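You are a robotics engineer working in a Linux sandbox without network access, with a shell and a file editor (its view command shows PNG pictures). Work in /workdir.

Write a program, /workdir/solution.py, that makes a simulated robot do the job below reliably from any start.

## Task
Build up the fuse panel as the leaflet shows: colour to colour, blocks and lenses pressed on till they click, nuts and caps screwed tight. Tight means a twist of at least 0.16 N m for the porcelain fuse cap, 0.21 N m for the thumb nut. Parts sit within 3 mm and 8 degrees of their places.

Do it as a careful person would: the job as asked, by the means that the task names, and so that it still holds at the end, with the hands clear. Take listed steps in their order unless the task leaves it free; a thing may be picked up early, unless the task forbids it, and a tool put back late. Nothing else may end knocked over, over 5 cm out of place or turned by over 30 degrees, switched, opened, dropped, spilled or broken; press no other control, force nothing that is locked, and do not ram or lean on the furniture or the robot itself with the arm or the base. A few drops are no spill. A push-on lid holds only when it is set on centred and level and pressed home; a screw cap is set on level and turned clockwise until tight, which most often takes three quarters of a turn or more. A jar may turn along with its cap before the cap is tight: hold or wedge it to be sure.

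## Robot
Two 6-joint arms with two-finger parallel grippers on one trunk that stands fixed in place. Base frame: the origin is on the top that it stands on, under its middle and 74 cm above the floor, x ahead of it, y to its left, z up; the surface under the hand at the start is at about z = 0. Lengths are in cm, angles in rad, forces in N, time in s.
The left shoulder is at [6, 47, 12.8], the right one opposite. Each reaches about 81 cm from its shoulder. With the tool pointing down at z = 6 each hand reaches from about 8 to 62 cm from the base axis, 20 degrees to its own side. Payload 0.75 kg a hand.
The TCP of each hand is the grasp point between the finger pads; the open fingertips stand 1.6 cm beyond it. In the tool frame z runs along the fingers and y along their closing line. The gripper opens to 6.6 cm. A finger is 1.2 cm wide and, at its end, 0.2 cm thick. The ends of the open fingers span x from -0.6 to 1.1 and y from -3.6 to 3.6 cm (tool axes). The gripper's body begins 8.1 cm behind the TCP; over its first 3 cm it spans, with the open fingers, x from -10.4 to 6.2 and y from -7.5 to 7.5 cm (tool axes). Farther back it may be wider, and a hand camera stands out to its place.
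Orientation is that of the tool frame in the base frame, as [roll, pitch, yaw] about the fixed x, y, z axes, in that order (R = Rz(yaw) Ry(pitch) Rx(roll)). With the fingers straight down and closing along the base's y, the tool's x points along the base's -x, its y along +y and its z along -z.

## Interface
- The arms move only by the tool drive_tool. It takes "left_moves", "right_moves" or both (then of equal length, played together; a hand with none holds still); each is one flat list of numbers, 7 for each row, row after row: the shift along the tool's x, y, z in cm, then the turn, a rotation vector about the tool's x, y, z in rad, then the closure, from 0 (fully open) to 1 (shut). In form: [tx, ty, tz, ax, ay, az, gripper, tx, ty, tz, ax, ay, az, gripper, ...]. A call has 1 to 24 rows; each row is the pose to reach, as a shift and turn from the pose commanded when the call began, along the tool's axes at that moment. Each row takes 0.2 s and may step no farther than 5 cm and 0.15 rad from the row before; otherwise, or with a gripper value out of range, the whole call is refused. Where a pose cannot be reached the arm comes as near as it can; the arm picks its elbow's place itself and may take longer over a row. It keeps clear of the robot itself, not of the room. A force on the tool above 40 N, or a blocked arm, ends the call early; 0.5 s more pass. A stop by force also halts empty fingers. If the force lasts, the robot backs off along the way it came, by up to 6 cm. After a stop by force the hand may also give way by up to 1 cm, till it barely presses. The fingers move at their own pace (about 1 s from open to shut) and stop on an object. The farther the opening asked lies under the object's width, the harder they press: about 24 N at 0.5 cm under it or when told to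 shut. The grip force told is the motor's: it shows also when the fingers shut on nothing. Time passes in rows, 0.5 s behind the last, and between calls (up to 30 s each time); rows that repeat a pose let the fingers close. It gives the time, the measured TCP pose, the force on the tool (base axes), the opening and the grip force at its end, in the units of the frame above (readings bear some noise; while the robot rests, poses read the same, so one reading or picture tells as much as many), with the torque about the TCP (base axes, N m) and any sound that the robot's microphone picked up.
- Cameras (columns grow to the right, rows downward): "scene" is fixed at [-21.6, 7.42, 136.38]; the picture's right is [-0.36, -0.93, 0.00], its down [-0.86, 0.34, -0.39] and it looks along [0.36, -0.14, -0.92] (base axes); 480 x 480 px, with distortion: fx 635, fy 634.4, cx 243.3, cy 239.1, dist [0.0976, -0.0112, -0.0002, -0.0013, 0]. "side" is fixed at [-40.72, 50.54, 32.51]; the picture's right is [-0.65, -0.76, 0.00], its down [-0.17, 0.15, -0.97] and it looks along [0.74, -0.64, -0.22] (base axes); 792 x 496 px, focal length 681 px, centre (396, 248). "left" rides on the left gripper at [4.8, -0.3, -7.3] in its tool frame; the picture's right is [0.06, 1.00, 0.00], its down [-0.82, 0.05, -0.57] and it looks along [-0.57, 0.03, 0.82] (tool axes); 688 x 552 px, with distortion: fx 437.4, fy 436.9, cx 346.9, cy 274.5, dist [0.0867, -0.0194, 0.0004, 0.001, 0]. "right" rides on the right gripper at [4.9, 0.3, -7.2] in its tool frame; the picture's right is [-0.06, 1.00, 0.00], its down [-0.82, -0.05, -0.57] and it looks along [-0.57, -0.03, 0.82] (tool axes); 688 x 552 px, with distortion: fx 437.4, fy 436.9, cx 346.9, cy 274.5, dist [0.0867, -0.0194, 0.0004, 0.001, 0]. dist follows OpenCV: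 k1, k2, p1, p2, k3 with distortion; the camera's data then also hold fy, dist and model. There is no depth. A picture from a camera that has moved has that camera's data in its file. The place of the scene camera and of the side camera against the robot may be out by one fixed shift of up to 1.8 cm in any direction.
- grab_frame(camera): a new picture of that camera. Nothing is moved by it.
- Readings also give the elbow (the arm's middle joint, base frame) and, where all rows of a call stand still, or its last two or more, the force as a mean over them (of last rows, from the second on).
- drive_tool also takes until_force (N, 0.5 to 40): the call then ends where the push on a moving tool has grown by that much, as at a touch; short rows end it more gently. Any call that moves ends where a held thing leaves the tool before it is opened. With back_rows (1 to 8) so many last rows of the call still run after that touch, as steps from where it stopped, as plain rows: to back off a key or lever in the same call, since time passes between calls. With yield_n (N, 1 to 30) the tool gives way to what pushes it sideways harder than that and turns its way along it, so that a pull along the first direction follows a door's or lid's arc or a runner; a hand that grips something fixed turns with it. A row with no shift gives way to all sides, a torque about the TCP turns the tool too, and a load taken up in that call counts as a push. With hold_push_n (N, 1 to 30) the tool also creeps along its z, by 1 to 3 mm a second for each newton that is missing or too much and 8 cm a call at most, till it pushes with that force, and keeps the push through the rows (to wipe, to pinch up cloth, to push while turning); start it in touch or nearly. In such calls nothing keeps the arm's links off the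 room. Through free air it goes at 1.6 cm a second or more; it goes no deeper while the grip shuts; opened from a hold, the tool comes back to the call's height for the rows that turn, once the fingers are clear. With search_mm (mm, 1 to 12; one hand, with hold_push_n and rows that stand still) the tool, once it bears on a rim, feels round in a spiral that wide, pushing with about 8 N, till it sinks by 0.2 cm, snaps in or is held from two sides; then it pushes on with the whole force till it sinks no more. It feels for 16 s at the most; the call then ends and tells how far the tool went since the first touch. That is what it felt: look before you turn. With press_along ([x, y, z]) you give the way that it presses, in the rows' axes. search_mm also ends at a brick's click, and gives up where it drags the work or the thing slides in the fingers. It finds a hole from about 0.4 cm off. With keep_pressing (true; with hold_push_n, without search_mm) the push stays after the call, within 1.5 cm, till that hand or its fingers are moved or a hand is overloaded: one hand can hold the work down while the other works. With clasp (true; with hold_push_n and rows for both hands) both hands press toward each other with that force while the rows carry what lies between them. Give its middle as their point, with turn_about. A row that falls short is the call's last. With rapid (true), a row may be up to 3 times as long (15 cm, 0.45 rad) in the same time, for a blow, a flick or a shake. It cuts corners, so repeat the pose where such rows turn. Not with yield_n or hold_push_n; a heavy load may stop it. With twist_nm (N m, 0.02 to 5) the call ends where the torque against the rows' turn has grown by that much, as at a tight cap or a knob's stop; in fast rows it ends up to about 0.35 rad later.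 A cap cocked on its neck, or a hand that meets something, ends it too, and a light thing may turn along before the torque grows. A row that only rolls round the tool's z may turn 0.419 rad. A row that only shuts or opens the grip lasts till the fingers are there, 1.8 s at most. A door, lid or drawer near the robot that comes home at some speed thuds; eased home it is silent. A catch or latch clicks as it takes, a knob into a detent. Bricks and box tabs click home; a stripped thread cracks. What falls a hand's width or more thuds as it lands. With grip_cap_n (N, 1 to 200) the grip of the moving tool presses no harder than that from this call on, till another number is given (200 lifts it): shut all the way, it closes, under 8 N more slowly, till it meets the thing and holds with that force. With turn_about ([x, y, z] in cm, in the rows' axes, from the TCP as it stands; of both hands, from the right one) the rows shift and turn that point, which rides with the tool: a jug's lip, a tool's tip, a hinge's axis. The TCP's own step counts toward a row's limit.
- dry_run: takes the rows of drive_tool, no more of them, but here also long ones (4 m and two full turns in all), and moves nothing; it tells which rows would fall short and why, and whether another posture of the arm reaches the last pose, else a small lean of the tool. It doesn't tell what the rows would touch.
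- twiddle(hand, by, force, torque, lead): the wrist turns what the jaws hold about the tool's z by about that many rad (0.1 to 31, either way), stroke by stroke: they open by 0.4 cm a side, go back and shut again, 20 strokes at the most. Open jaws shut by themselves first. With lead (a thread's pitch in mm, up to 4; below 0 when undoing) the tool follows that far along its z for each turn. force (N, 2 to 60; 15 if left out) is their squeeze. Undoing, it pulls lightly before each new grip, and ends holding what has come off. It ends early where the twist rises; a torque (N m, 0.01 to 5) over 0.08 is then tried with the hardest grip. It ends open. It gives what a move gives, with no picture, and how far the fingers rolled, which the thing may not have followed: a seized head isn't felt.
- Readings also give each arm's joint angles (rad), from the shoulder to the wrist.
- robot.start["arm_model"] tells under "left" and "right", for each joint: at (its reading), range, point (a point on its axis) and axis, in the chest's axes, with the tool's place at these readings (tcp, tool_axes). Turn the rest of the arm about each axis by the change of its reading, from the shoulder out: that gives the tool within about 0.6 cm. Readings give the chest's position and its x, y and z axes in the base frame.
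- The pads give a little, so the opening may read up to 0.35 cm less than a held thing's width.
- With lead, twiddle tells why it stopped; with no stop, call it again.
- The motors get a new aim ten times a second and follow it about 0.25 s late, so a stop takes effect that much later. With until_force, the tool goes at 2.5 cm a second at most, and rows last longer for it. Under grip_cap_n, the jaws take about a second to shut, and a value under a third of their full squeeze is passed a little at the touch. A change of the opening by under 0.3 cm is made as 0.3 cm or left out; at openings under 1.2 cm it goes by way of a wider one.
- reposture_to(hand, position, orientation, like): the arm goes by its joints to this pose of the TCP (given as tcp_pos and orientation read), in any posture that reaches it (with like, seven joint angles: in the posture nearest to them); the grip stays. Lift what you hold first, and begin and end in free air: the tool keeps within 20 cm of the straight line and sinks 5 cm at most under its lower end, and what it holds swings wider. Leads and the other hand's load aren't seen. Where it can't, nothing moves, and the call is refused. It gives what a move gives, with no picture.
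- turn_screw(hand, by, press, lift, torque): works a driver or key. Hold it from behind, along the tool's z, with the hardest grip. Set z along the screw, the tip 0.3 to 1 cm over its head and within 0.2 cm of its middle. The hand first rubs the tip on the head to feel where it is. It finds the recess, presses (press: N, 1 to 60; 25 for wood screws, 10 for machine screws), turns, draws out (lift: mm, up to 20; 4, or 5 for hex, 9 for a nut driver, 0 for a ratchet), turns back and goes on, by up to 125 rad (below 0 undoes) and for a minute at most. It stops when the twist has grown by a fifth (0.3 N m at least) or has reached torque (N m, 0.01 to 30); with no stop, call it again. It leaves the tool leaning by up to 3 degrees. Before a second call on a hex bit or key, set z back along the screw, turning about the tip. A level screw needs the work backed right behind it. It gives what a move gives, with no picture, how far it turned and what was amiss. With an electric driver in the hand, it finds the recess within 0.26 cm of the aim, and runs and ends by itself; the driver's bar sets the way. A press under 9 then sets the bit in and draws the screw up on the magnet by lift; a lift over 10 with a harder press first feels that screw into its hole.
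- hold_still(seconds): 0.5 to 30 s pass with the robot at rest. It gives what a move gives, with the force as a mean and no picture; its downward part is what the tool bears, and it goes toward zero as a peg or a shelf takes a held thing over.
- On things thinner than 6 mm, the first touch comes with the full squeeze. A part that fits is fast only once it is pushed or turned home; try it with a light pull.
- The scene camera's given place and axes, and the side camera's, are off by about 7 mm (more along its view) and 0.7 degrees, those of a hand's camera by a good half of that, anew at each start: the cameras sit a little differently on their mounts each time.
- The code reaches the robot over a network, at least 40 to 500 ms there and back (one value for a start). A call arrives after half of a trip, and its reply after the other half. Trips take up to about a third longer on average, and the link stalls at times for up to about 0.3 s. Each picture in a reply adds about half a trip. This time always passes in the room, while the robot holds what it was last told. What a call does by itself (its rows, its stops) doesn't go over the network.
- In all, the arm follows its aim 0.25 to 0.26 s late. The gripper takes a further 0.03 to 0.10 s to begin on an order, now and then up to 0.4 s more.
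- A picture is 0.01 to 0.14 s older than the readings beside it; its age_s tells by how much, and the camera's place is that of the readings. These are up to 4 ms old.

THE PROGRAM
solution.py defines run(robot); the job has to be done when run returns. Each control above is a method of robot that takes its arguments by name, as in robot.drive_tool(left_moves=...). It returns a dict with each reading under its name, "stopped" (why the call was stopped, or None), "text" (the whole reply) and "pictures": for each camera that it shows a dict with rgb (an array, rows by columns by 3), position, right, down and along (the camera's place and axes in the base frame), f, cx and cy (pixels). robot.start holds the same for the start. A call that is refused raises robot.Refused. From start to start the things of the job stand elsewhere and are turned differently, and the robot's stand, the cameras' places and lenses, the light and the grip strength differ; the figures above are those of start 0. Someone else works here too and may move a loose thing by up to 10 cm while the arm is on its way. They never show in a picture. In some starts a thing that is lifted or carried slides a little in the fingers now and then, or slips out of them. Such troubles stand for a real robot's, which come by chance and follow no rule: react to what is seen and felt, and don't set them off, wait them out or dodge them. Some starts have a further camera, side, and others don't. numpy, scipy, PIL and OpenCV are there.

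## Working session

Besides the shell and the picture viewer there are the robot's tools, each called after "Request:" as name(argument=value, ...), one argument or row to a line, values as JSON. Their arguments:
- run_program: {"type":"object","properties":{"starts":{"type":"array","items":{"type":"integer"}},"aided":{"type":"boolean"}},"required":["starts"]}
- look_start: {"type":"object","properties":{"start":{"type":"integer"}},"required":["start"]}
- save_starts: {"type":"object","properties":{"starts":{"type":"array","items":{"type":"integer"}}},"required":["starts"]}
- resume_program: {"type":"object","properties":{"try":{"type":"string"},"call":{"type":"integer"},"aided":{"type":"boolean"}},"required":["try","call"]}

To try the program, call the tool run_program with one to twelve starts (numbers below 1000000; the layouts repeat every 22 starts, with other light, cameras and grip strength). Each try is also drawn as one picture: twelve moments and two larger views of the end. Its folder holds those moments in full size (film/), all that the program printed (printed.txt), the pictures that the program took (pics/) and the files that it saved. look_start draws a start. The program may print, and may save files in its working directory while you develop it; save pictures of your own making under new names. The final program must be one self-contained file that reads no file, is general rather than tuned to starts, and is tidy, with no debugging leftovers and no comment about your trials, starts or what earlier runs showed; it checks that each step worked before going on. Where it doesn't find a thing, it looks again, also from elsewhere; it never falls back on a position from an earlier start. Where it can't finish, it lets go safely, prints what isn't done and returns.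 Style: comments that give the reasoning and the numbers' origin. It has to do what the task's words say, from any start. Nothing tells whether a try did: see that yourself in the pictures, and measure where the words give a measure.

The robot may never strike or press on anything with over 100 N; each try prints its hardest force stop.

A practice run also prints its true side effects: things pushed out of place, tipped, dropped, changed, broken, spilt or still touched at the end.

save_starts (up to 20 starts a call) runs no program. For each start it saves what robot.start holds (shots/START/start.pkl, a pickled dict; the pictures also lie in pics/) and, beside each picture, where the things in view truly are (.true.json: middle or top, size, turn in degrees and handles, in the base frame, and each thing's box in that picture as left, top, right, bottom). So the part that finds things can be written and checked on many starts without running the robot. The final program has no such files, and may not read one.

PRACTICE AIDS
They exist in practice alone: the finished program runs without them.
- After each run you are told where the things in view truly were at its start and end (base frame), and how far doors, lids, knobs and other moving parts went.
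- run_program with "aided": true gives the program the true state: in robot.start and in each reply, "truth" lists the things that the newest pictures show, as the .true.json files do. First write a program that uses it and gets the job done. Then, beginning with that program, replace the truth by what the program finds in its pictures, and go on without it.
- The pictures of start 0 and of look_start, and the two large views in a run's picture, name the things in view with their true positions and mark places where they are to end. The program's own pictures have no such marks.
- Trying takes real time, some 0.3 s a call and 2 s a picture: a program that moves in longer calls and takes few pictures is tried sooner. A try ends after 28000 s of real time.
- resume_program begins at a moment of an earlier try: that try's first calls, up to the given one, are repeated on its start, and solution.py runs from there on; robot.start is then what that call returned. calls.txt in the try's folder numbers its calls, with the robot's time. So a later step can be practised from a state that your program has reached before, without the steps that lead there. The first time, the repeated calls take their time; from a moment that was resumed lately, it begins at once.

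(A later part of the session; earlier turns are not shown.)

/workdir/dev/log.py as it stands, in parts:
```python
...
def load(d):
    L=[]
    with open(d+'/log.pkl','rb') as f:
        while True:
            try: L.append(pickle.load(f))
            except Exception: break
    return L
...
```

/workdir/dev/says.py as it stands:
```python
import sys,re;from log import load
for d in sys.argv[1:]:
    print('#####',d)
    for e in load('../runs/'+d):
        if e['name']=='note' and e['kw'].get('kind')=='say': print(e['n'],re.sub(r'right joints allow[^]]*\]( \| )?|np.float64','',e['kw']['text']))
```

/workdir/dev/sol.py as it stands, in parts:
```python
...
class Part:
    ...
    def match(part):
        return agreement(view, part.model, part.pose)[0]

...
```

View /workdir/runs/012_start4/film.png

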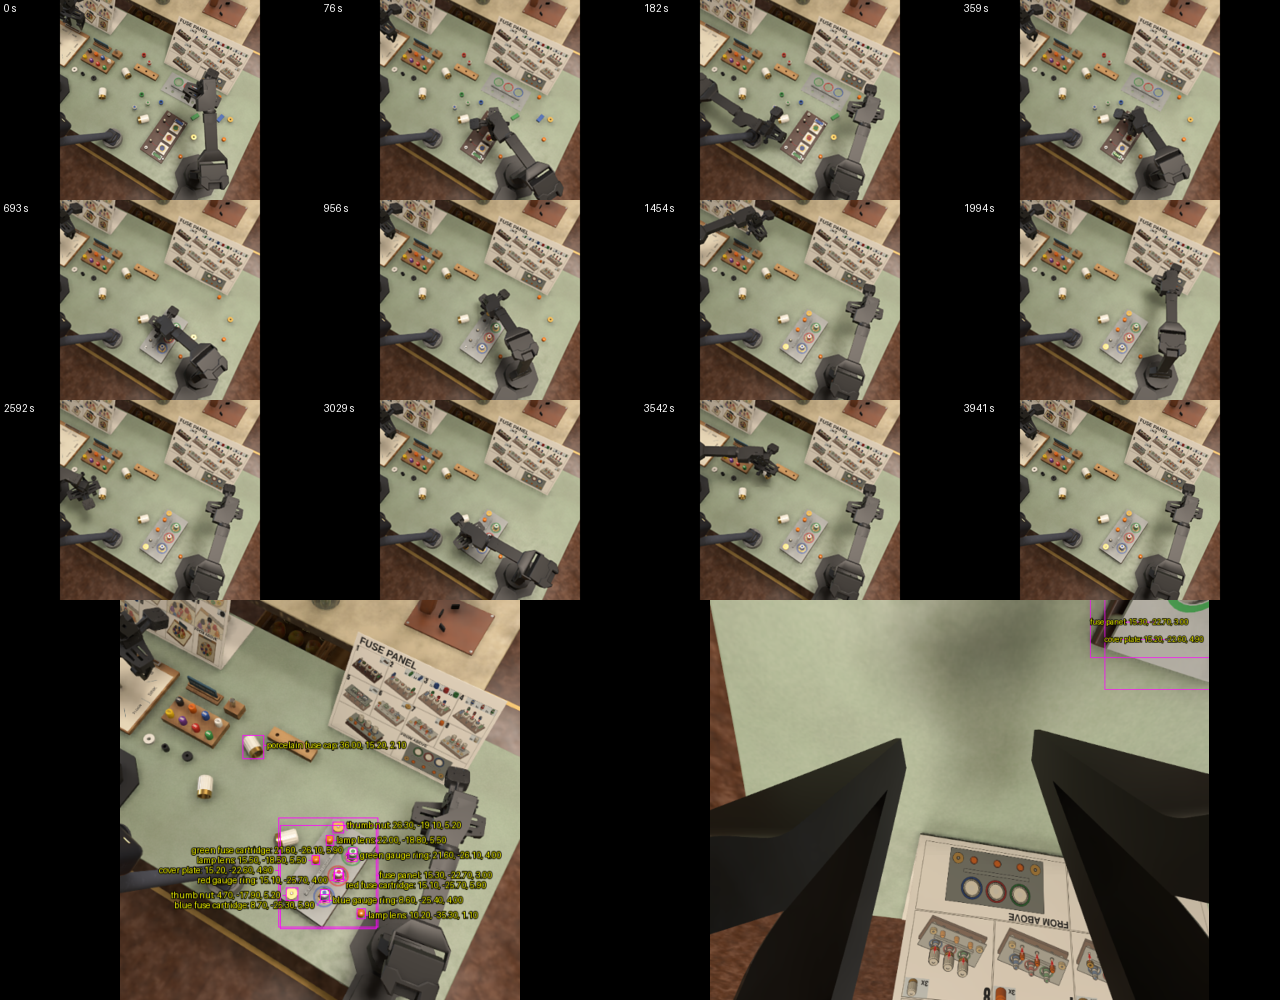

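View /workdir/runs/012_start9/film.png

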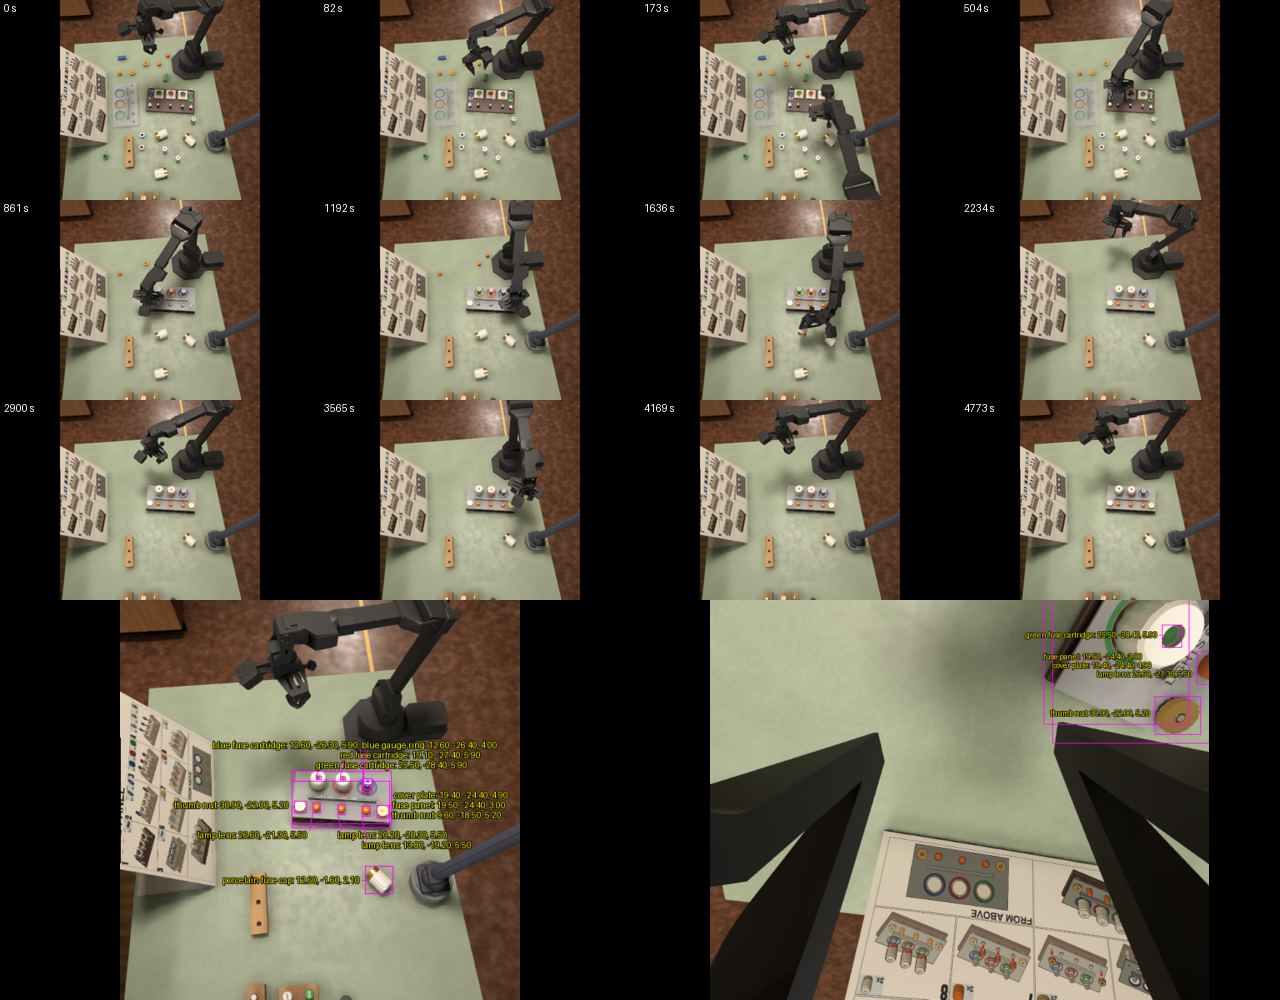

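```bash
cd /workdir/dev; python3 - <<'EOF'
from log import load
import re
L=load('../runs/012_start4')
for e in L:
    if e['name']=='drive_tool' and 683<=e['n']<=692:
        r=e['r'];print(e['n'],r['right_tcp_pos'],r['right_joint angles'],len(e['kw']['right_moves'])//7,[round(x,2) for x in e['kw']['right_moves'][-7:]],' | '.join(l for l in r['text'].split('\n') if not re.match(r'(clock|left|right|chest|stops so far)',l))[:400])
EOF
python3 says.py 012_start8 | sed -n '/^611 @@ job/,/^1204 @@/p' | cut -c1-330 | head -70
```

```text
683 [16.7, -34.97, 13.14] [0.808, -0.45, 0.0, 2.354, 0.03, 1.468, -1.876] 20 [7.31, 8.15, 7.13, -0.26, 0.13, -2.33, 0.41] 
684 [12.4, -35.26, 7.73] [0.974, -0.38, 0.0, 2.524, 0.066, 1.321, -2.704] 12 [-2.91, 0.34, 7.55, -0.07, -0.06, -0.96, 0.41] 
686 [12.39, -35.27, 7.72] [0.974, -0.38, 0.0, 2.524, 0.066, 1.319, -2.704] 6 [0.4, -0.81, 4.53, 0.01, -0.01, -0.02, 0.41] 
687 [12.38, -35.28, 7.71] [0.974, -0.38, 0.0, 2.525, 0.066, 1.319, -2.704] 9 [0.4, -0.89, 5.71, 0.01, -0.01, -0.01, 0.41] 
688 [12.37, -35.28, 7.7] [0.974, -0.38, 0.0, 2.525, 0.066, 1.319, -2.704] 6 [0.38, -0.93, 5.71, 0.01, -0.01, -0.02, 0.41] 
689 [12.36, -35.27, 7.69] [0.974, -0.38, 0.0, 2.525, 0.068, 1.319, -2.709] 6 [0.39, -0.93, 5.69, 0.01, -0.01, -0.02, 0.41] 
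690 [12.38, -35.26, 7.61] [0.974, -0.379, 0.0, 2.525, 0.068, 1.316, -2.712] 1 [0.0, 0.0, 0.0, 0.0, 0.0, 0.0, 1.0] 
691 [12.36, -35.27, 7.6] [0.974, -0.379, 0.0, 2.527, 0.068, 1.316, -2.712] 1 [0.0, 0.0, 0.0, 0.0, 0.0, 0.0, 0.41] 
692 [12.36, -35.28, 7.6] [0.974, -0.379, 0.0, 2.527, 0.068, 1.316, -2.712] 5 [0.53, -0.51, 1.58, 0.01, -0.01, 0.0, 0.41] 
611 @@ job ('nut', 'brass') call 611 t 1089.1
611  choose brass nut cost 0.0 right tilt 0 None
613  inspect right brass nut [ 47.63 -47.02   0.85] 0.96 -> (array([ 0.17,  0.18, -0.01]), '0.95 up 1.0')
620  refit [ 0.24 -0.04  2.22] [-1.23  2.62  0.64] 0.66 w 2.88
621 @@ install ('nut', 'brass') call 621 t 1103.8
625  refit [ 0.22 -0.05  2.25] [-0.2   0.36 -0.03] 0.65 w 2.88
625  aim [-1.48 -0.19  0.16  0.   -0.01 -0.19] 0.86 100
626    slide 0.30 {'until_force': 12} part [-10.77  -4.08   6.22] tilt 0.3 q6 -2.520 F [-0.3, -1.7, -0.1] tw 0.064 w 2.88/33 
627    settle 0.05  part [-10.82  -4.2    6.22] tilt 0.1 q6 -2.522 F [-1.1, 0.0, -1.7] tw -0.038 w 2.88/33 
628    slide 0.20 {'until_force': 8} part [-10.72  -4.23   5.82] tilt 0.1 q6 -2.522 F [0.7, -0.2, -1.6] tw 0.026 w 2.88/34 STOP 3 force
629    press 9.00 {'search_mm': 4} part [-10.59  -4.7    4.86] tilt 2.4 q6 -2.440 F [9.2, 15.1, 4.6] tw -0.174 w 2.82/33 the right tool went since the first touch: [-0.54, -0.28, -0.37]
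633    stroke part [-10.52  -4.78   4.66] tilt 2.5 q6 2.789 F [0.0, 1.0, 2.6] tw 0.011 w 2.67/33  [(array([ 0.02, -0.01]), 0, [5.0, 6.6])]
641    hold tips [-10.62  -4.6    4.76] tilt 0.7 q6 -2.836 F [0.1, 1.0, 2.6] tw 0.036 w 2.52/33 
642    stroke tips [-10.57  -4.54   4.77] tilt 0.6 q6 -2.335 F [-1.2, 0.9, -2.4] tw -0.109 w 2.52/33 STOP 6 torque grew by the amount asked [(array([ 0.02, -0.01]), 0, [5.0, 6.5])]
643    tighten False 0.11 tips [-10.56  -4.54   4.77] tilt 0.6 q6 -2.325 F [0.1, -2.1, -1.6] tw 0.111 w 2.52/33 
648    hold tips [-10.62  -4.63   4.75] tilt 0.1 q6 -2.833 F [-0.5, 0.0, 3.7] tw -0.057 w 2.70/33 
649    stroke tips [-10.57  -4.6    4.75] tilt 0.3 q6 -2.506 F [-0.8, -1.9, -1.4] tw -0.151 w 2.70/33 STOP 4 torque grew by the amount asked [(array([ 0.02, -0.01]), 0, [5.0, 6.5])]
682    tighten False 0.13 0.21 0.24 0.12 0.19 0.24 0.17 0.24 0.20 0.19 0.20 0.18 0.22 0.23 0.20 0.21 0.19 0.25 0.17 0.23 0.23 0.22 0.20 0.19 0.23 0.18 0.17 0.20 0.22 0.19 0.19 0.20 0.20 tips [-10.47  -4.58   4.77] tilt 0.7 q6 -1.698 F [-2.1, -7.7, 0.7] tw 0.201 w 2.70/32 
689    hold tips [-10.62  -4.58   4.77] tilt 0.2 q6 -2.834 F [0.9, 2.9, 1.4] tw 0.032 w 2.52/33 
690    stroke tips [-10.55  -4.59   4.78] tilt 0.4 q6 -2.388 F [0.2, 0.9, 2.9] tw -0.134 w 2.52/33 STOP 6 torque grew by the amount asked [(array([ 0.02, -0.01]), 0, [5.0, 6.5])]
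691    tighten False 0.14 tips [-10.54  -4.59   4.78] tilt 0.4 q6 -2.381 F [-0.4, -1.5, -0.8] tw 0.141 w 2.52/34 
695    hold tips [-10.6   -4.63   4.76] tilt 0.3 q6 -2.834 F [-0.8, -1.0, 0.0] tw -0.031 w 2.73/33 
696    stroke tips [-10.57  -4.6    4.77] tilt 0.4 q6 -2.443 F [-1.3, -1.9, -1.1] tw -0.130 w 2.73/33 STOP 5 torque grew by the amount asked [(array([ 0.02, -0.01]), 0, [5.0, 6.5])]
727    tighten False 0.19 0.20 0.19 0.18 0.17 0.17 0.17 0.21 0.20 0.23 0.25 0.22 0.22 0.25 0.19 0.23 0.22 0.20 0.26 0.23 0.17 0.21 0.25 0.20 0.22 0.21 0.25 0.24 0.17 0.20 0.24 tips [-10.49  -4.61   4.76] tilt 0.1 q6 -1.688 F [0.1, -5.4, 2.6] tw 0.242 w 2.73/33 
734    hold tips [-10.6   -4.58   4.8 ] tilt 1.0 q6 -2.820 F [-1.1, -2.7, 0.5] tw 0.077 w 2.52/33 
735    stroke tips [-10.55  -4.56   4.8 ] tilt 1.2 q6 -2.445 F [0.8, 1.3, 3.2] tw -0.177 w 2.52/33 STOP 5 torque grew by the amount asked [(array([ 0.02, -0.01]), 0, [5.0, 6.5])]
736    tighten False 0.19 tips [-10.55  -4.56   4.8 ] tilt 1.2 q6 -2.443 F [-0.2, -1.7, -0.1] tw 0.185 w 2.52/33 
743    hold tips [-10.55  -4.69   4.74] tilt 0.3 q6 -2.833 F [2.0, 4.0, 7.4] tw 0.044 w 2.73/33 
744    stroke tips [-10.52  -4.67   4.74] tilt 0.3 q6 -2.150 F [-0.9, -1.6, -1.1] tw -0.151 w 2.73/32 STOP 7 torque grew by the amount asked [(array([ 0.02, -0.01]), 0, [5.0, 6.5])]
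764    tighten False 0.18 0.21 0.21 0.14 0.21 0.18 0.20 0.18 0.16 0.21 0.11 0.13 0.19 0.14 0.17 0.18 0.14 0.16 0.10 0.19 tips [-10.52  -4.68   4.75] tilt 0.3 q6 -1.674 F [-0.6, -3.1, 0.7] tw 0.188 w 2.73/33 
771    hold tips [-10.67  -4.57   4.74] tilt 0.5 q6 -2.838 F [-3.1, -2.7, 2.1] tw 0.036 w 2.55/33 
772    stroke tips [-10.66  -4.53   4.75] tilt 0.4 q6 -2.719 F [0.6, 0.8, 1.6] tw -0.114 w 2.55/33 STOP 3 torque grew by the amount asked [(array([ 0.02, -0.01]), 0, [5.0, 6.5])]
773    tighten False 0.10 tips [-10.65  -4.53   4.75] tilt 0.4 q6 -2.719 F [-0.8, -1.2, -0.5] tw 0.097 w 2.55/33 
779    hold tips [-10.64  -4.61   4.76] tilt 0.3 q6 -2.838 F [1.4, 3.6, 4.3] tw -0.037 w 2.58/33 
780    stroke tips [-10.55  -4.66   4.76] tilt 0.4 q6 -2.623 F [-1.6, 0.0, -1.3] tw -0.162 w 2.52/33 STOP 3 torque grew by the amount asked [(array([ 0.02, -0.01]), 0, [5.0, 6.5])]
781    tighten False 0.16 tips [-10.55  -4.66   4.78] tilt 0.3 q6 -2.613 F [-0.4, -1.0, -0.7] tw 0.163 w 2.52/33 
785    hold tips [-10.71  -4.52   4.74] tilt 0.5 q6 -2.826 F [1.7, 3.9, 4.7] tw 0.016 w 2.64/33 
786    stroke tips [-10.6   -4.56   4.76] tilt 0.1 q6 -2.484 F [-1.0, -1.8, -1.0] tw -0.149 w 2.52/33 STOP 4 torque grew by the amount asked [(array([ 0.02, -0.01]), 0, [5.0, 6.5])]
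787    tighten False 0.17 tips [-10.6   -4.56   4.76] tilt 0.1 q6 -2.484 F [0.4, -1.5, -0.8] tw 0.166 w 2.52/33 
792    hold tips [-10.59  -4.64   4.75] tilt 0.4 q6 -2.838 F [-0.9, -1.2, 3.1] tw -0.005 w 2.73/33 
793    stroke tips [-10.57  -4.61   4.76] tilt 0.3 q6 -2.478 F [-1.0, -1.5, -0.8] tw -0.163 w 2.73/33 STOP 4 torque grew by the amount asked [(array([ 0.02, -0.01]), 0, [4.9, 6.5])]
826    tighten False 0.14 0.13 0.17 0.18 0.18 0.19 0.20 0.15 0.22 0.19 0.24 0.18 0.23 0.17 0.20 0.19 0.17 0.21 0.15 0.22 0.19 0.18 0.20 0.22 0.21 0.18 0.19 0.16 0.18 0.20 0.19 0.18 0.16 tips [-10.5   -4.63   4.75] tilt 0.1 q6 -1.677 F [-1.4, -7.2, -0.8] tw 0.165 w 2.73/33 
833    hold tips [-10.68  -4.57   4.75] tilt 0.5 q6 -2.834 F [-0.7, -2.9, 0.9] tw 0.095 w 2.58/33 
834    stroke tips [-10.59  -4.5    4.76] tilt 0.9 q6 -2.475 F [-0.7, -1.0, -1.9] tw -0.176 w 2.55/34 STOP 5 torque grew by the amount asked [(array([ 0.02, -0.11]), 0, [4.9, 6.4])]
835    tighten False 0.17 tips [-10.59  -4.5    4.76] tilt 0.9 q6 -2.475 F [-0.5, -2.9, -1.0] tw 0.173 w 2.55/33 
839    hold tips [-10.63  -4.61   4.75] tilt 0.3 q6 -2.826 F [-0.2, 0.4, 3.9] tw 0.028 w 2.76/33 
840    stroke tips [-10.6   -4.59   4.75] tilt 0.3 q6 -2.436 F [-0.3, -2.1, -0.9] tw -0.179 w 2.76/33 STOP 5 torque grew by the amount asked [(array([ 0.02, -0.11]), 0, [4.9, 6.4])]
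876    tighten False 0.17 0.22 0.19 0.21 0.22 0.18 0.21 0.22 0.24 0.26 0.24 0.28 0.25 0.23 0.25 0.22 0.24 0.25 0.24 0.27 0.26 0.23 0.27 0.30 0.27 0.31 0.28 0.31 0.30 0.28 0.28 0.30 0.28 0.29 0.25 0.31 tips [-10.52  -4.62   4.74] tilt 0.3 q6 -1.566 F [-2.2, -7.5, 1.7] tw 0.310 w 2.76/33 
883    hold tips [-10.72  -4.53   4.73] tilt 0.1 q6 -2.829 F [-0.4, -1.4, -0.7] tw 0.033 w 2.55/33 
884    stroke tips [-10.7   -4.51   4.73] tilt 0.2 q6 -2.749 F [0.1, 1.2, 2.5] tw -0.180 w 2.55/33 STOP 3 torque grew by the amount asked [(array([ 0.02, -0.01]), 0, [4.9, 6.4])]
885    tighten False 0.20 tips [-10.69  -4.52   4.73] tilt 0.2 q6 -2.749 F [-0.2, -2.5, -1.6] tw 0.196 w 2.55/32 
890    hold tips [-10.67  -4.55   4.74] tilt 0.3 q6 -2.836 F [-2.6, 1.3, 1.0] tw -0.067 w 2.61/33 
891    stroke tips [-10.66  -4.55   4.76] tilt 0.1 q6 -2.803 F [0.5, 2.0, 2.1] tw -0.133 w 2.58/33 STOP 3 torque grew by the amount asked [(array([ 0.02, -0.01]), 0, [4.9, 6.4])]
892    tighten False 0.15 tips [-10.66  -4.56   4.76] tilt 0.1 q6 -2.794 F [-1.0, -3.2, -2.5] tw 0.147 w 2.58/33 
899    hold tips [-10.76  -4.48   4.78] tilt 1.6 q6 -2.847 F [1.0, 4.9, 5.0] tw -0.030 w 2.64/33 
900    stroke tips [-10.78  -4.41   4.78] tilt 1.3 q6 -2.721 F [1.0, 1.2, -0.6] tw -0.106 w 2.61/33 STOP 3 torque grew by the amount asked [(array([ 0.02, -0.01]), 0, [4.9, 6.4])]
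908    tighten False 0.15 0.16 0.12 0.19 0.15 0.23 0.14 0.21 tips [-10.73  -4.38   4.75] tilt 1.1 q6 -2.545 F [1.0, 1.9, 0.1] tw 0.213 w 2.55/33 
915    hold tips [-10.6   -4.57   4.74] tilt 0.7 q6 -2.840 F [-1.3, 0.6, 1.3] tw -0.013 w 2.76/33 
916    stroke tips [-10.61  -4.56   4.74] tilt 0.5 q6 -2.789 F [-0.1, 0.9, -0.1] tw -0.227 w 2.73/33 STOP 3 torque grew by the amount asked [(array([ 0.02, -0.01]), 0, [4.9, 6.4])]
937    tighten True 0.16 0.17 0.18 0.25 0.22 0.24 0.26 0.19 0.29 0.27 0.27 0.28 0.29 0.30 0.29 0.34 0.27 0.35 0.27 0.37 0.35 tips [-10.56  -4.49   4.76] tilt 0.5 q6 -2.293 F [-1.2, -7.6, -2.6] tw 0.351 w 2.73/33 
939  fasten nut False -> True
942  seated nut [0.09 0.04 0.56] tilt 0.5 q 0.75 False truth ([(array([ 0.02, -0.11]), 0, [4.9, 6.4])], [27.2, -16.2], -89.0)
946  seated nut [ 0.1  -0.02  0.5 ] tilt 0.1 q 0.73 False truth ([(array([ 0.02, -0.11]), 0, [4.9, 6.4])], [27.2, -16.2], -89.0)
949  seated nut [0.09 0.01 0.49] tilt 0.6 q 0.72 False truth ([(array([ 0.02, -0.11]), 0, [4.9, 6.4])], [27.2, -16.2], -89.0)
949 TROUBLE the brass nut is not home in its place ['_run_module_as_main', '_run_code', '<module>', 'run', 'build']
949  empty_hands lost False
954  seated nut [ 0.09 -0.01  0.48] tilt 0.7 q 0.70 False truth ([(array([ 0.02, -0.11]), 0, [4.9, 6.4])], [27.2, -16.2], -89.0)
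957  seated nut [0.09 0.02 0.48] tilt 0.3 q 0.71 False truth ([(array([ 0.02, -0.11]), 0, [4.9, 6.4])], [27.2, -16.2], -89.0)
961  seated nut [0.08 0.03 0.56] tilt 0.6 q 0.70 False truth ([(array([ 0.02, -0.11]), 0, [4.9, 6.4])], [27.2, -16.2], -89.0)
961  take_again nut
```

```bash
cd /workdir/dev; python3 says.py 012_start8 | sed -n '/^961  take_again/,$p' | grep -vE "hold|slide|settle|refit" | cut -c1-300 | sed 's/STOP [0-9]* torque grew by the amount asked/STOP/' | awk 'NR<26 || NR>75' | head -120
```

```text
961  take_again nut
967    set_opening 0.00  tips [-10.58  -4.33   5.4 ] tilt 0.1 q6 -2.513 F [1.5, 0.8, -0.3] tw 0.026 w 2.88/33 
975    stroke part [-10.69  -4.11   4.62] tilt 0.9 q6 2.813 F [-0.1, -3.2, 4.5] tw 0.067 w 2.85/33  [(array([-0.08, -0.11]), 0, [4.8, 6.3])]
991    stroke tips [-10.23  -4.16   4.74] tilt 0.4 q6 2.822 F [0.0, -5.8, 11.6] tw 0.212 w 2.67/33  [(array([-0.08, -0.11]), 0, [4.7, 6.2])]
1001    stroke tips [-10.61  -4.53   4.77] tilt 1.0 q6 -2.276 F [-1.5, -2.5, -0.8] tw -0.155 w 2.67/33 STOP [(array([-0.08, -0.11]), 0, [4.7, 6.2])]
1037    tighten False 0.18 0.17 0.17 0.13 0.15 0.17 0.14 0.11 0.13 0.14 0.17 0.14 0.12 0.13 0.16 0.11 0.07 0.09 0.12 0.13 0.11 0.08 0.09 0.10 0.07 0.05 0.14 0.08 0.07 0.08 0.06 0.19 0.11 0.11 0.07 0.09 tips [-10.99  -4.5    4.75] tilt 0.7 q6 -1.395 F [1.4, 1.3, -0.8] tw 0.090 w 2.67/32 
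1045    stroke tips [-10.7   -4.23   4.76] tilt 0.6 q6 -2.131 F [-1.5, -1.6, -1.3] tw -0.150 w 2.67/33 STOP [(array([-0.08, -0.11]), 0, [4.6, 6.1])]
1081    tighten False 0.11 0.16 0.16 0.15 0.13 0.15 0.16 0.14 0.11 0.16 0.17 0.13 0.16 0.13 0.09 0.16 0.13 0.12 0.10 0.11 0.11 0.13 0.09 0.13 0.14 0.12 0.10 0.10 0.06 0.04 0.10 0.11 0.11 0.07 0.12 0.07 tips [-10.83  -4.19   4.75] tilt 0.9 q6 -1.246 F [0.0, -3.1, 0.1] tw 0.068 w 2.67/33 
1089    stroke tips [-10.61  -4.37   4.77] tilt 0.8 q6 -2.435 F [-1.8, -1.6, -1.2] tw -0.152 w 2.67/33 STOP [(array([-0.08, -0.11]), 0, [4.6, 6.1])]
1125    tighten False 0.16 0.17 0.17 0.17 0.15 0.17 0.11 0.16 0.17 0.17 0.13 0.15 0.11 0.12 0.12 0.17 0.15 0.13 0.15 0.10 0.10 0.13 0.11 0.11 0.14 0.13 0.15 0.13 0.14 0.11 0.13 0.10 0.14 0.13 0.12 0.15 tips [-10.86  -4.35   4.77] tilt 0.6 q6 -1.555 F [-0.6, -4.1, -4.1] tw 0.148 w 2.67/33 
1139    stroke tips [-10.29  -4.18   4.74] tilt 0.7 q6 2.838 F [0.3, -1.9, 1.8] tw 0.094 w 2.85/32  [(array([-0.08, -0.11]), 0, [4.5, 6.0])]
1149    stroke tips [-10.64  -4.21   4.74] tilt 0.4 q6 -2.644 F [-1.0, -1.6, -2.3] tw -0.129 w 2.67/33 STOP [(array([-0.08, -0.11]), 0, [4.5, 6.0])]
1185    tighten False 0.15 0.14 0.18 0.13 0.13 0.12 0.13 0.16 0.14 0.15 0.18 0.14 0.16 0.15 0.14 0.15 0.16 0.16 0.10 0.13 0.14 0.14 0.10 0.12 0.11 0.16 0.14 0.15 0.15 0.11 0.14 0.06 0.13 0.11 0.11 0.12 tips [-10.75  -4.25   4.76] tilt 0.7 q6 -1.759 F [-0.9, -3.1, 1.9] tw 0.117 w 2.67/33 
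1193    stroke tips [-11.33  -4.17   4.76] tilt 0.4 q6 -0.525 F [-0.4, -1.3, -1.2] tw -0.093 w 2.67/33 STOP [(array([ 0.02, -0.11]), 0, [4.4, 5.9])]
1197    tighten True 0.17 0.33 0.32 0.38 tips [-11.33  -4.13   4.76] tilt 0.2 q6 -0.456 F [1.6, 1.9, 2.2] tw 0.376 w 2.70/33 
1199  fasten nut True -> True
1203  seated nut [-0.1  -0.07 -0.03] tilt 0.0 q 0.72 True truth ([(array([ 0.02, -0.11]), 0, [4.4, 5.9])], [27.2, -16.1], -89.0)
1204 @@ job ('nut', 'brass') call 1204 t 1979.5
1204  choose brass nut cost 0.1 right tilt 0 None
1206  inspect right brass nut [ 32.97 -51.74   0.85] 0.80 -> (array([ 0.09, -0.07, -0.01]), '0.83 up 1.0')
1212 @@ install ('nut', 'brass') call 1212 t 1991.8
1215  aim [-0.63  1.15 -0.67  0.25 -0.14  0.29] 0.80 238
1220    stroke part [10.79 -4.2   5.06] tilt 0.3 q6 2.827 F [-0.6, -1.0, 7.2] tw -0.049 w 2.67/33  [(array([-0.07,  0.01]), 0, [5.1, 6.6])]
1227    stroke tips [10.68 -4.58  4.71] tilt 0.6 q6 -2.155 F [1.6, 1.1, 1.4] tw -0.274 w 2.49/33 STOP [(array([-0.07,  0.01]), 0, [5.1, 6.6])]
1228    tighten False 0.14 tips [10.68 -4.58  4.71] tilt 0.6 q6 -2.155 F [0.0, -1.0, 1.0] tw 0.142 w 2.49/33 
1657  seated nut [-0.09  0.09  0.02] tilt 0.8 q 0.71 True truth ([(array([0.03, 0.01]), 0, [4.4, 5.9])], [27.1, -16.2], -89.0)
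1658 @@ job ('lens', 'orange') call 1658 t 2686.4
1658  choose orange lens cost 0.0 right tilt 0 None
1660  inspect right orange lens [ 10.57 -24.11   1.  ] 0.85 -> (array([0.01, 0.28, 0.  ]), '0.85 up 1.0')
1666 @@ install ('lens', 'orange') call 1666 t 2696.9
1668  aim [ 0.06 -0.65  0.43  0.13  0.1  -0.01] 0.83 243
1673    press 10.00 1.20  part [-6.67 -4.23  4.43] tilt 0.5 q6 1.045 F [0.4, -2.3, 13.8] tw 0.030 w 1.98/33 heard: snap
1674    press 1.50 1.00  part [-6.67 -4.24  4.44] tilt 0.4 q6 1.045 F [-0.8, -1.9, 0.6] tw 0.016 w 1.98/33 
1675    set_opening 3.48  tips [-6.59 -3.96  5.  ] tilt 1.9 q6 1.045 F [0.8, -0.8, 0.4] tw 0.000 w 3.48/0 
1676  fasten lens False -> True
1679  seated lens [-0.16 -0.05 -0.08] tilt 0.5 q 0.78 True truth ([(array([0.03, 0.01]), 0, [4.5, 6.6])], [27.1, -16.2], -89.0)
1680 @@ job ('lens', 'orange') call 1680 t 2718.4
1680  choose orange lens cost 0.0 right tilt 0 None
1682  inspect right orange lens [ 32.04 -44.3    1.  ] 0.75 -> (array([ 0.04, -0.06, -0.01]), '0.88 up 1.0')
1688 @@ install ('lens', 'orange') call 1688 t 2730.2
1690  aim [ 0.4   1.42 -0.52  0.43 -0.05 -0.1 ] 0.88 254
1695    press 10.00 1.20  part [-0.12 -4.2   4.69] tilt 0.4 q6 0.019 F [-4.1, -6.7, 11.7] tw 0.099 w 1.95/33 
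1696    press 13.00 1.20  part [-0.12 -4.21  4.69] tilt 0.4 q6 0.019 F [-3.1, -3.4, 15.4] tw 0.075 w 1.95/33 
1697    press 16.00 1.20  part [-0.16 -4.19  4.64] tilt 0.7 q6 0.019 F [-4.3, -4.1, 17.5] tw 0.056 w 1.95/33 
1698    press 19.00 1.20  part [-0.14 -4.22  4.49] tilt 0.8 q6 0.019 F [-3.9, -4.4, 20.1] tw 0.031 w 1.95/33 heard: snap
1699    press 1.50 1.00  part [-0.08 -4.24  4.5 ] tilt 0.2 q6 0.019 F [-1.9, -2.7, -0.9] tw -0.000 w 1.95/34 
1700    set_opening 3.48  tips [-0.26 -4.    5.3 ] tilt 1.6 q6 0.019 F [-3.0, -0.8, 0.4] tw -0.040 w 3.45/0 
1701  fasten lens False -> True
1704  seated lens [-0.08  0.    0.03] tilt 0.2 q 0.82 True truth ([(array([ 0.03, -0.  ]), 0, [4.5, 6.6])], [27.1, -16.2], -89.0)
1705 @@ job ('lens', 'orange') call 1705 t 2756.7
1705  choose orange lens cost 0.1 right tilt 0 None
1707  inspect right orange lens [ 19.72 -35.37   1.  ] 0.83 -> (array([-0.  ,  0.29, -0.01]), '0.88 up 1.0')
1713 @@ install ('lens', 'orange') call 1713 t 2767.0
1715  aim [-0.15 -0.1  -0.74  0.34 -0.08  0.16] 0.89 239
1720    press 10.00 1.20  part [ 6.33 -4.14  4.63] tilt 0.7 q6 -0.115 F [-1.0, -0.3, 11.8] tw 0.012 w 1.98/33 
1721    press 13.00 1.20  part [ 6.32 -4.14  4.63] tilt 1.0 q6 -0.115 F [-0.4, -1.8, 15.9] tw 0.026 w 1.98/33 
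1722    press 16.00 1.20  part [ 6.32 -4.13  4.62] tilt 1.3 q6 -0.115 F [-0.3, -1.5, 17.6] tw 0.026 w 1.98/33 
1723    press 19.00 1.20  part [ 6.34 -4.19  4.5 ] tilt 1.4 q6 -0.117 F [-1.5, -3.6, 21.0] tw 0.044 w 1.98/33 heard: snap
1724    press 1.50 1.00  part [ 6.36 -4.19  4.51] tilt 0.8 q6 -0.115 F [0.0, 0.6, -0.1] tw 0.020 w 1.98/34 
1725    set_opening 3.48  tips [ 6.13 -4.12  5.26] tilt 0.7 q6 -0.115 F [-1.4, -1.7, 0.7] tw -0.017 w 3.48/0 
1726  fasten lens False -> True
1729  seated lens [-0.09  0.04  0.07] tilt 0.4 q 0.81 True truth ([(array([0.03, 0.09]), 0, [4.5, 6.6])], [27.1, -16.2], -89.0)
1730 @@ job ('cap', 'white') call 1730 t 2791.3
1730  choose white cap cost 8.9 left tilt 20 [15.    2.5   2.07]
1733  choose white cap cost 8.9 left tilt 20 [15.    2.5   2.07]
1735  choose white cap cost 8.9 left tilt 20 [15.    2.5   2.07]
1737  inspect left white cap [25.67  4.17  2.07] 0.95 -> (array([ 0.08, -0.1 ,  0.02]), '0.95 up 0.0')
1750  inspect left white cap [15.22  2.63  2.07] 0.95 -> (array([-0.25,  0.25, -0.01]), '0.96 up 0.0')
1750  choose white cap cost 4.2 left tilt 40 [15.   2.5  3.6]
1753  choose white cap cost 4.2 left tilt 40 [15.   2.5  3.6]
1755  inspect left white cap [14.98  2.87  2.06] 0.96 -> (array([0.04, 0.06, 0.01]), '0.96 up 0.0')
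1769  inspect left white cap [14.9   2.44  3.6 ] 0.96 -> (array([ 0.06, -0.03,  0.07]), '0.94 up 1.0')
1769  choose white cap cost 0.0 right tilt 0 None
1772  inspect right white cap [14.96  2.41  3.67] 0.94 -> (array([-0.01,  0.21,  0.01]), '0.85 up 1.0')
1780 @@ install ('cap', 'white') call 1780 t 2886.7
1783  aim [-0.97 -0.67 -0.21  0.29 -0.33 -0.06] 0.84 248
1793    stroke part [-6.56  2.93  3.82] tilt 1.1 q6 2.780 F [-0.2, -1.4, 2.8] tw 0.050 w 4.08/33  []
1804    stroke tips [-6.23  2.93  6.72] tilt 0.3 q6 2.817 F [1.8, -0.2, 4.6] tw 0.074 w 4.08/33  []
1816    stroke tips [-6.18  2.88  6.56] tilt 0.4 q6 2.822 F [-0.5, -3.6, 9.1] tw 0.050 w 3.99/33  []
1828    stroke tips [-7.03  3.07  6.73] tilt 0.7 q6 -0.513 F [1.4, 1.8, 4.9] tw -0.122 w 3.99/32 STOP []
1830    tighten True 0.35 0.34 tips [-7.02  3.07  6.74] tilt 0.7 q6 -0.513 F [0.6, -0.3, -0.4] tw 0.341 w 3.99/32 
1832  fasten cap False -> True
1835  seated cap [-0.16  0.01  0.08] tilt 0.2 q 0.75 True truth ([], [27.1, -16.2], -89.0)
1836 @@ job ('cap', 'white') call 1836 t 3027.5
1836  choose white cap cost 4.6 right tilt 35 [ 45.  -17.5   3.6]
1838  choose white cap cost 4.6 right tilt 35 [ 45.  -17.5   3.6]
1840  choose white cap cost 4.6 right tilt 35 [ 45.  -17.5   3.6]
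1842  inspect right white cap [26.61 15.7   2.07] 0.92 -> (array([-0.02,  0.12,  0.06]), '0.75 up 0.0')
1857  inspect right white cap [ 45.14 -17.63   3.6 ] 0.92 -> None
1857  search cap white [ 45.14 -17.63]
1859  choose white cap cost 0.0 right tilt 0 None
1861  inspect right white cap [ 45.04 -17.64   3.59] 0.84 -> (array([ 0.05,  0.02, -0.03]), '0.92 up 1.0')
1867 @@ install ('cap', 'white') call 1867 t 3085.5
1870  aim [ 0.15  0.52 -0.61  0.13 -0.17 -0.21] 0.85 252
1880    stroke part [-0.04  3.04  3.8 ] tilt 0.3 q6 2.784 F [-0.6, 0.1, 4.0] tw 0.029 w 4.05/32  []
1891    stroke tips [0.34 2.94 6.81] tilt 0.2 q6 2.827 F [-0.2, -3.9, 5.5] tw 0.099 w 3.96/33  []
1903    stroke tips [0.37 2.92 6.71] tilt 0.6 q6 2.827 F [-2.3, -4.9, 6.4] tw 0.101 w 4.02/33  []
1915    stroke tips [-0.42  3.44  6.85] tilt 1.1 q6 0.065 F [-1.3, -0.7, -0.8] tw -0.372 w 4.08/33 STOP []
1918    tighten True -0.07 0.35 0.33 tips [-0.4   3.45  6.84] tilt 1.0 q6 0.079 F [1.3, 0.5, 0.6] tw 0.335 w 4.08/33 
1920  fasten cap False -> True
1923  seated cap [-0.12  0.08  0.04] tilt 0.7 q 0.74 True truth ([], [27.1, -16.2], -89.0)
1924 @@ job ('cap', 'white') call 1924 t 3228.6
1924  choose white cap cost 9.7 left tilt 20 [15.    2.5   2.07]
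1927  choose white cap cost 9.7 left tilt 20 [15.    2.5   2.07]
1929  choose white cap cost 9.7 left tilt 20 [15.    2.5   2.07]
1931  inspect left white cap [ 14.35 -13.06   2.07] 0.89 -> (array([ 0.03,  0.53, -0.01]), '0.97 up 0.0')
1943  inspect left white cap [14.93  2.38  2.07] 0.89 -> (array([ 2.27, -1.43, -0.  ]), '0.98 up 0.0')
1943  choose white cap cost 4.1 left tilt 35 [15.    2.5   3.61]
1946  inspect left white cap [17.2   0.95  2.07] 0.98 -> (array([ 0.12, -0.17,  0.04]), '0.99 up 0.0')
1960  inspect left white cap [14.98  2.49  3.61] 0.98 -> (array([0.02, 0.02, 0.  ]), '0.90 up 1.0')
1960  choose white cap cost 0.0 right tilt 0 None
1964  inspect right white cap [15.    2.51  3.61] 0.90 -> (array([-0.07,  0.16,  0.06]), '0.86 up 1.0')
1970 @@ install ('cap', 'white') call 1970 t 3314.0
1972  aim [-1.29  0.55 -0.71  0.24 -0.21  0.04] 0.87 265
1981    stroke part [6.55 2.87 3.68] tilt 1.3 q6 2.780 F [1.2, -2.7, 3.2] tw 0.077 w 4.11/33  [(array([ 0.05, -0.01]), 0, [3.8, 9.6])]
1992    stroke tips [6.75 2.88 6.64] tilt 0.8 q6 2.831 F [-1.5, -4.5, 9.1] tw 0.068 w 4.08/32  [(array([ 0.05, -0.01]), 0, [3.5, 9.4])]
2003    stroke tips [6.76 2.86 6.57] tilt 0.7 q6 2.822 F [-0.3, -4.9, 10.6] tw 0.046 w 3.99/32  [(array([ 0.05, -0.01]), 0, [3.3, 9.1])]
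2015    stroke tips [6.29 3.27 6.84] tilt 0.5 q6 0.080 F [0.1, 0.6, 0.5] tw -0.113 w 4.02/33 STOP [(array([ 0.05, -0.01]), 0, [3.1, 8.9])]
2017    tighten True 0.40 0.36 tips [6.28 3.28 6.84] tilt 0.5 q6 0.089 F [0.9, -0.8, 0.1] tw 0.362 w 4.02/33 
2019  fasten cap False -> True
```

```bash
cd /workdir/dev; for s in 0 1 2 3 4 5 6 7 9 10 11; do echo "## $s"; python3 says.py 012_start$s | grep -E "tighten|@@ install \('(nut|cap)" | sed 's/tips.*q6/q6/; s/ call.*//' | cut -c1-230; done
```

```text
## 0
492 @@ install ('nut', 'brass')
517    tighten False 0.15 q6 1.196 F [0.4, 0.0, 0.1] tw 0.145 w 2.55/24 
526    tighten False 0.16 q6 -2.054 F [0.2, -0.4, 0.1] tw 0.158 w 2.55/24 
606    tighten False 0.10 0.11 0.16 0.15 0.13 0.15 0.14 0.13 0.16 0.13 0.13 0.15 0.12 0.14 0.14 0.15 0.15 0.13 0.14 0.12 0.12 0.16 0.15 0.17 0.13 0.13 0.12 0.09 0.12 0.13 0.18 0.10 0.09 0.13 0.08 0.11 q6 -1.518 F [0.7, -1.1, 1.1] 
650    tighten False 0.11 0.13 0.11 0.10 0.13 0.18 0.14 0.14 0.14 0.17 0.15 0.11 0.11 0.12 0.10 0.10 0.11 0.14 0.15 0.13 0.13 0.11 0.14 0.10 0.11 0.11 0.08 0.12 0.14 0.06 0.14 0.10 0.12 0.08 0.09 0.14 q6 -0.979 F [2.3, 3.2, 1.8] t
709    tighten False 0.10 0.12 0.15 0.15 0.18 0.15 0.14 0.16 0.16 0.12 0.13 0.14 0.12 0.14 0.12 0.15 0.17 0.18 0.13 0.13 0.15 0.17 0.14 0.13 0.14 0.16 0.15 0.14 0.15 0.17 0.21 0.17 0.22 0.19 0.16 0.20 q6 -1.777 F [-1.5, -4.9, -4.3
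721    tighten True 0.35 0.34 q6 -0.766 F [0.3, -1.3, 0.6] tw 0.341 w 2.69/24 
736 @@ install ('nut', 'brass')
770 @@ install ('nut', 'brass')
792    tighten False 0.08 q6 -1.464 F [1.3, 0.8, 1.7] tw 0.076 w 2.52/24 
804    tighten False 0.15 0.10 0.07 0.11 0.20 0.10 q6 -1.857 F [-1.0, -0.7, 0.0] tw 0.096 w 2.59/24 
905    tighten False 0.11 0.09 0.11 0.05 0.08 0.07 0.10 0.07 0.10 0.07 0.08 0.07 0.08 0.10 0.06 0.10 0.08 0.06 0.11 0.08 0.06 0.08 0.09 0.07 0.11 0.08 0.05 0.07 0.07 0.07 0.09 0.09 0.09 0.08 0.07 0.11 q6 2.220 F [1.9, 1.5, 4.2] tw
939    tighten True 0.17 0.26 0.17 0.22 0.13 0.17 0.10 0.00 0.06 0.05 0.17 0.23 0.34 0.25 0.48 0.57 q6 1.702 F [1.5, -0.4, 1.9] tw 0.574 w 2.69/24 
1058 @@ install ('cap', 'white')
1108    tighten True 0.34 0.31 q6 -0.281 F [0.4, -1.4, 0.7] tw 0.310 w 4.09/24 
1148 @@ install ('cap', 'white')
1194    tighten True 0.28 0.52 q6 0.176 F [1.9, -0.2, 0.8] tw 0.515 w 4.06/24 
1296 @@ install ('cap', 'white')
1341    tighten True 0.11 0.47 0.64 q6 0.304 F [-0.1, -0.7, -0.5] tw 0.640 w 3.99/21 
## 1
533 @@ install ('nut', 'brass')
623    tighten True 0.27 0.35 0.38 0.44 q6 1.400 F [2.8, 3.7, -0.2] tw 0.438 w 2.77/33 
639 @@ install ('nut', 'brass')
819    tighten True 0.29 0.48 0.59 q6 1.653 F [2.0, 1.0, 0.1] tw 0.587 w 2.70/33 
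942 @@ install ('cap', 'white')
986    tighten True 0.30 0.28 0.31 0.35 q6 0.185 F [1.0, -1.4, -0.8] tw 0.352 w 4.00/32 
1021 @@ install ('cap', 'white')
1068    tighten True 0.07 0.64 0.71 q6 0.120 F [1.3, 1.0, 0.6] tw 0.714 w 3.98/29 
1104 @@ install ('cap', 'white')
1147    tighten True 0.08 0.53 0.49 q6 0.141 F [1.0, -0.2, 1.1] tw 0.494 w 4.10/32 
## 2
495 @@ install ('nut', 'brass')
591    tighten True 0.31 0.36 0.38 0.42 q6 1.414 F [0.0, 1.0, -0.1] tw 0.419 w 2.81/33 
606 @@ install ('nut', 'brass')
701    tighten True 0.21 0.18 0.25 0.30 0.30 0.34 0.40 0.40 q6 -2.080 F [0.4, -2.1, 1.2] tw 0.400 w 2.68/33 
805 @@ install ('cap', 'white')
857    tighten True 0.38 0.35 q6 -0.305 F [0.5, -1.9, 0.4] tw 0.346 w 4.00/33 
897 @@ install ('cap', 'white')
947    tighten True 0.15 0.36 0.31 q6 0.059 F [0.6, -0.1, 0.8] tw 0.307 w 4.08/33 
984 @@ install ('cap', 'white')
1031    tighten True 0.28 0.31 0.32 q6 0.119 F [1.0, -0.8, 1.2] tw 0.323 w 3.98/33 
## 3
530 @@ install ('nut', 'brass')
614    tighten False 0.10 0.10 0.08 0.10 0.04 0.12 0.09 0.14 0.12 0.16 0.17 0.13 0.15 0.10 0.17 0.10 0.13 0.12 0.10 0.14 0.13 0.10 0.12 0.13 0.12 0.08 0.14 0.13 0.09 0.12 0.16 0.10 0.13 0.09 0.14 0.10 q6 -0.250 F [0.6, 0.6, -0.4] 
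667    tighten True 0.41 0.43 q6 -0.066 F [1.7, -1.8, 0.7] tw 0.428 w 2.69/31 
683 @@ install ('nut', 'brass')
774    tighten True 0.31 0.44 0.43 q6 -0.867 F [-0.1, -2.6, 0.5] tw 0.431 w 2.69/31 
903 @@ install ('cap', 'white')
953    tighten True 0.32 0.30 0.29 0.36 q6 -0.279 F [1.2, -1.3, 0.0] tw 0.362 w 4.06/31 
991 @@ install ('cap', 'white')
1041    tighten True 0.19 0.39 0.37 q6 0.084 F [1.1, -0.3, -0.5] tw 0.365 w 3.98/28 
1079 @@ install ('cap', 'white')
1127    tighten True 0.16 0.33 0.33 q6 0.075 F [0.7, -0.4, 0.7] tw 0.331 w 4.10/31 
## 4
419 @@ install ('nut', 'brass')
520    tighten True 0.19 0.19 0.20 0.11 0.13 0.08 0.06 0.01 -0.06 -0.07 0.08 0.10 0.35 0.54 q6 1.662 F [3.9, 3.1, 1.0] tw 0.536 w 2.70/33 
535 @@ install ('nut', 'brass')
625    tighten True 0.36 0.45 q6 1.353 F [1.1, 0.8, 2.9] tw 0.448 w 2.79/32 
## 5
532 @@ install ('nut', 'brass')
631    tighten True 0.03 -0.02 -0.13 0.10 0.26 0.31 0.35 0.41 0.40 q6 1.538 F [1.4, 2.3, 1.7] tw 0.398 w 2.68/33 
646 @@ install ('nut', 'brass')
737    tighten True 0.22 0.37 0.41 q6 -1.216 F [0.9, 1.3, 0.9] tw 0.411 w 2.68/33 
856 @@ install ('cap', 'white')
908    tighten True 0.07 0.34 0.37 q6 -0.408 F [-0.3, -1.7, -0.3] tw 0.374 w 3.98/33 
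964 @@ install ('cap', 'white')
1012    tighten True -0.09 0.50 0.62 q6 0.391 F [0.3, -1.0, 0.2] tw 0.623 w 3.98/29 
1069 @@ install ('cap', 'white')
1115    tighten True 0.10 0.51 0.52 q6 0.291 F [0.3, -1.6, 0.4] tw 0.524 w 3.98/28 
## 6
476 @@ install ('nut', 'brass')
599    tighten False 0.14 0.15 0.18 0.24 0.24 0.27 0.27 0.25 0.30 0.28 0.28 0.32 0.28 0.13 0.24 0.33 0.17 0.10 0.16 0.11 0.29 0.08 0.11 0.13 0.15 0.12 0.20 0.17 0.23 0.34 0.15 0.13 0.17 0.12 0.15 0.14 q6 1.658 F [0.3, -1.1, -0.3] 
611    tighten True 0.23 0.30 0.36 0.40 q6 -2.044 F [-0.4, -5.1, 0.0] tw 0.404 w 2.86/32 
627 @@ install ('nut', 'brass')
685 @@ install ('nut', 'brass')
774    tighten True 0.30 0.35 0.42 0.40 q6 -1.079 F [-0.8, -3.5, -0.3] tw 0.405 w 2.69/32 
901 @@ install ('cap', 'white')
956    tighten True 0.13 0.25 0.23 0.13 0.28 0.36 0.36 q6 -0.330 F [1.3, 1.5, 0.1] tw 0.361 w 4.01/29 
1009 @@ install ('cap', 'white')
1058    tighten True 0.37 0.56 q6 0.195 F [0.8, -1.3, -0.7] tw 0.562 w 3.98/29 
1121 @@ install ('cap', 'white')
1170    tighten True 0.19 0.40 0.64 q6 0.051 F [0.8, -0.6, 0.6] tw 0.637 w 4.03/32 
## 7
533 @@ install ('nut', 'brass')
626    tighten True 0.42 0.43 q6 1.361 F [1.7, 1.1, 2.6] tw 0.433 w 2.90/33 
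641 @@ install ('nut', 'brass')
732    tighten True 0.17 0.43 0.48 q6 -1.684 F [2.3, 0.6, 2.6] tw 0.482 w 2.68/33 
859 @@ install ('cap', 'white')
909    tighten True 0.27 0.34 0.34 q6 -0.471 F [1.8, 3.2, 3.1] tw 0.344 w 4.05/32 
965 @@ install ('cap', 'white')
1010    tighten False 0.14 q6 0.127 F [1.9, 2.2, 1.6] tw 0.140 w 3.98/30 
1019    tighten True 0.45 0.48 q6 -2.822 F [0.3, -2.7, 0.1] tw 0.482 w 4.09/33 
1073 @@ install ('cap', 'white')
1120    tighten True 0.37 0.61 q6 0.091 F [0.3, -0.2, -0.7] tw 0.608 w 3.98/32 
## 9
419 @@ install ('nut', 'brass')
511    tighten True 0.29 0.40 0.43 q6 1.379 F [2.0, 0.3, 0.6] tw 0.432 w 2.82/32 
526 @@ install ('nut', 'brass')
617    tighten True -0.04 0.08 0.21 0.31 0.35 0.37 0.40 0.45 q6 1.504 F [0.7, 4.0, -0.1] tw 0.446 w 2.69/32 
756 @@ install ('cap', 'white')
798    tighten True 0.37 0.33 q6 -0.033 F [1.2, -1.1, 1.7] tw 0.333 w 4.00/31 
852 @@ install ('cap', 'white')
894    tighten True 0.38 0.35 q6 0.106 F [2.1, 0.4, 0.3] tw 0.351 w 4.10/33 
## 10
477 @@ install ('nut', 'brass')
569    tighten True 0.37 0.39 0.44 q6 1.375 F [1.7, 1.5, 4.2] tw 0.435 w 2.85/32 
583 @@ install ('nut', 'brass')
681    tighten True 0.12 0.42 0.42 q6 -1.728 F [-1.1, -3.3, 0.3] tw 0.423 w 2.69/33 
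818 @@ install ('cap', 'white')
870    tighten True 0.20 0.36 0.41 q6 -0.372 F [-0.1, -0.9, -0.6] tw 0.406 w 4.10/33 
907 @@ install ('cap', 'white')
956    tighten True 0.11 0.44 0.66 q6 0.131 F [0.2, -0.3, 0.5] tw 0.656 w 4.10/33 
995 @@ install ('cap', 'white')
1048    tighten True 0.12 0.34 0.28 0.31 0.38 q6 0.271 F [1.5, 0.8, 0.8] tw 0.377 w 4.02/31 
## 11
541 @@ install ('nut', 'brass')
662    tighten True 0.17 0.25 0.28 0.31 0.35 0.38 0.37 0.35 0.35 0.29 0.27 0.27 0.21 0.20 0.08 0.17 0.15 0.11 0.05 0.04 -0.06 -0.13 -0.12 -0.02 0.15 0.21 0.41 0.43 q6 -2.068 F [-0.3, -3.0, 1.5] tw 0.430 w 2.69/33 
678 @@ install ('nut', 'brass')
768    tighten True 0.45 0.42 q6 -1.784 F [-0.1, -1.1, 1.5] tw 0.418 w 2.69/33 
892 @@ install ('cap', 'white')
942    tighten True 0.32 0.31 q6 -0.478 F [-0.6, -1.7, -0.1] tw 0.311 w 3.98/30 
980 @@ install ('cap', 'white')
1026    tighten True 0.11 0.57 0.52 q6 0.356 F [0.3, -1.2, 0.5] tw 0.521 w 3.98/29 
1079 @@ install ('cap', 'white')
1127    tighten True 0.19 0.31 0.34 q6 0.110 F [1.3, 0.5, 1.0] tw 0.341 w 4.01/32 
```

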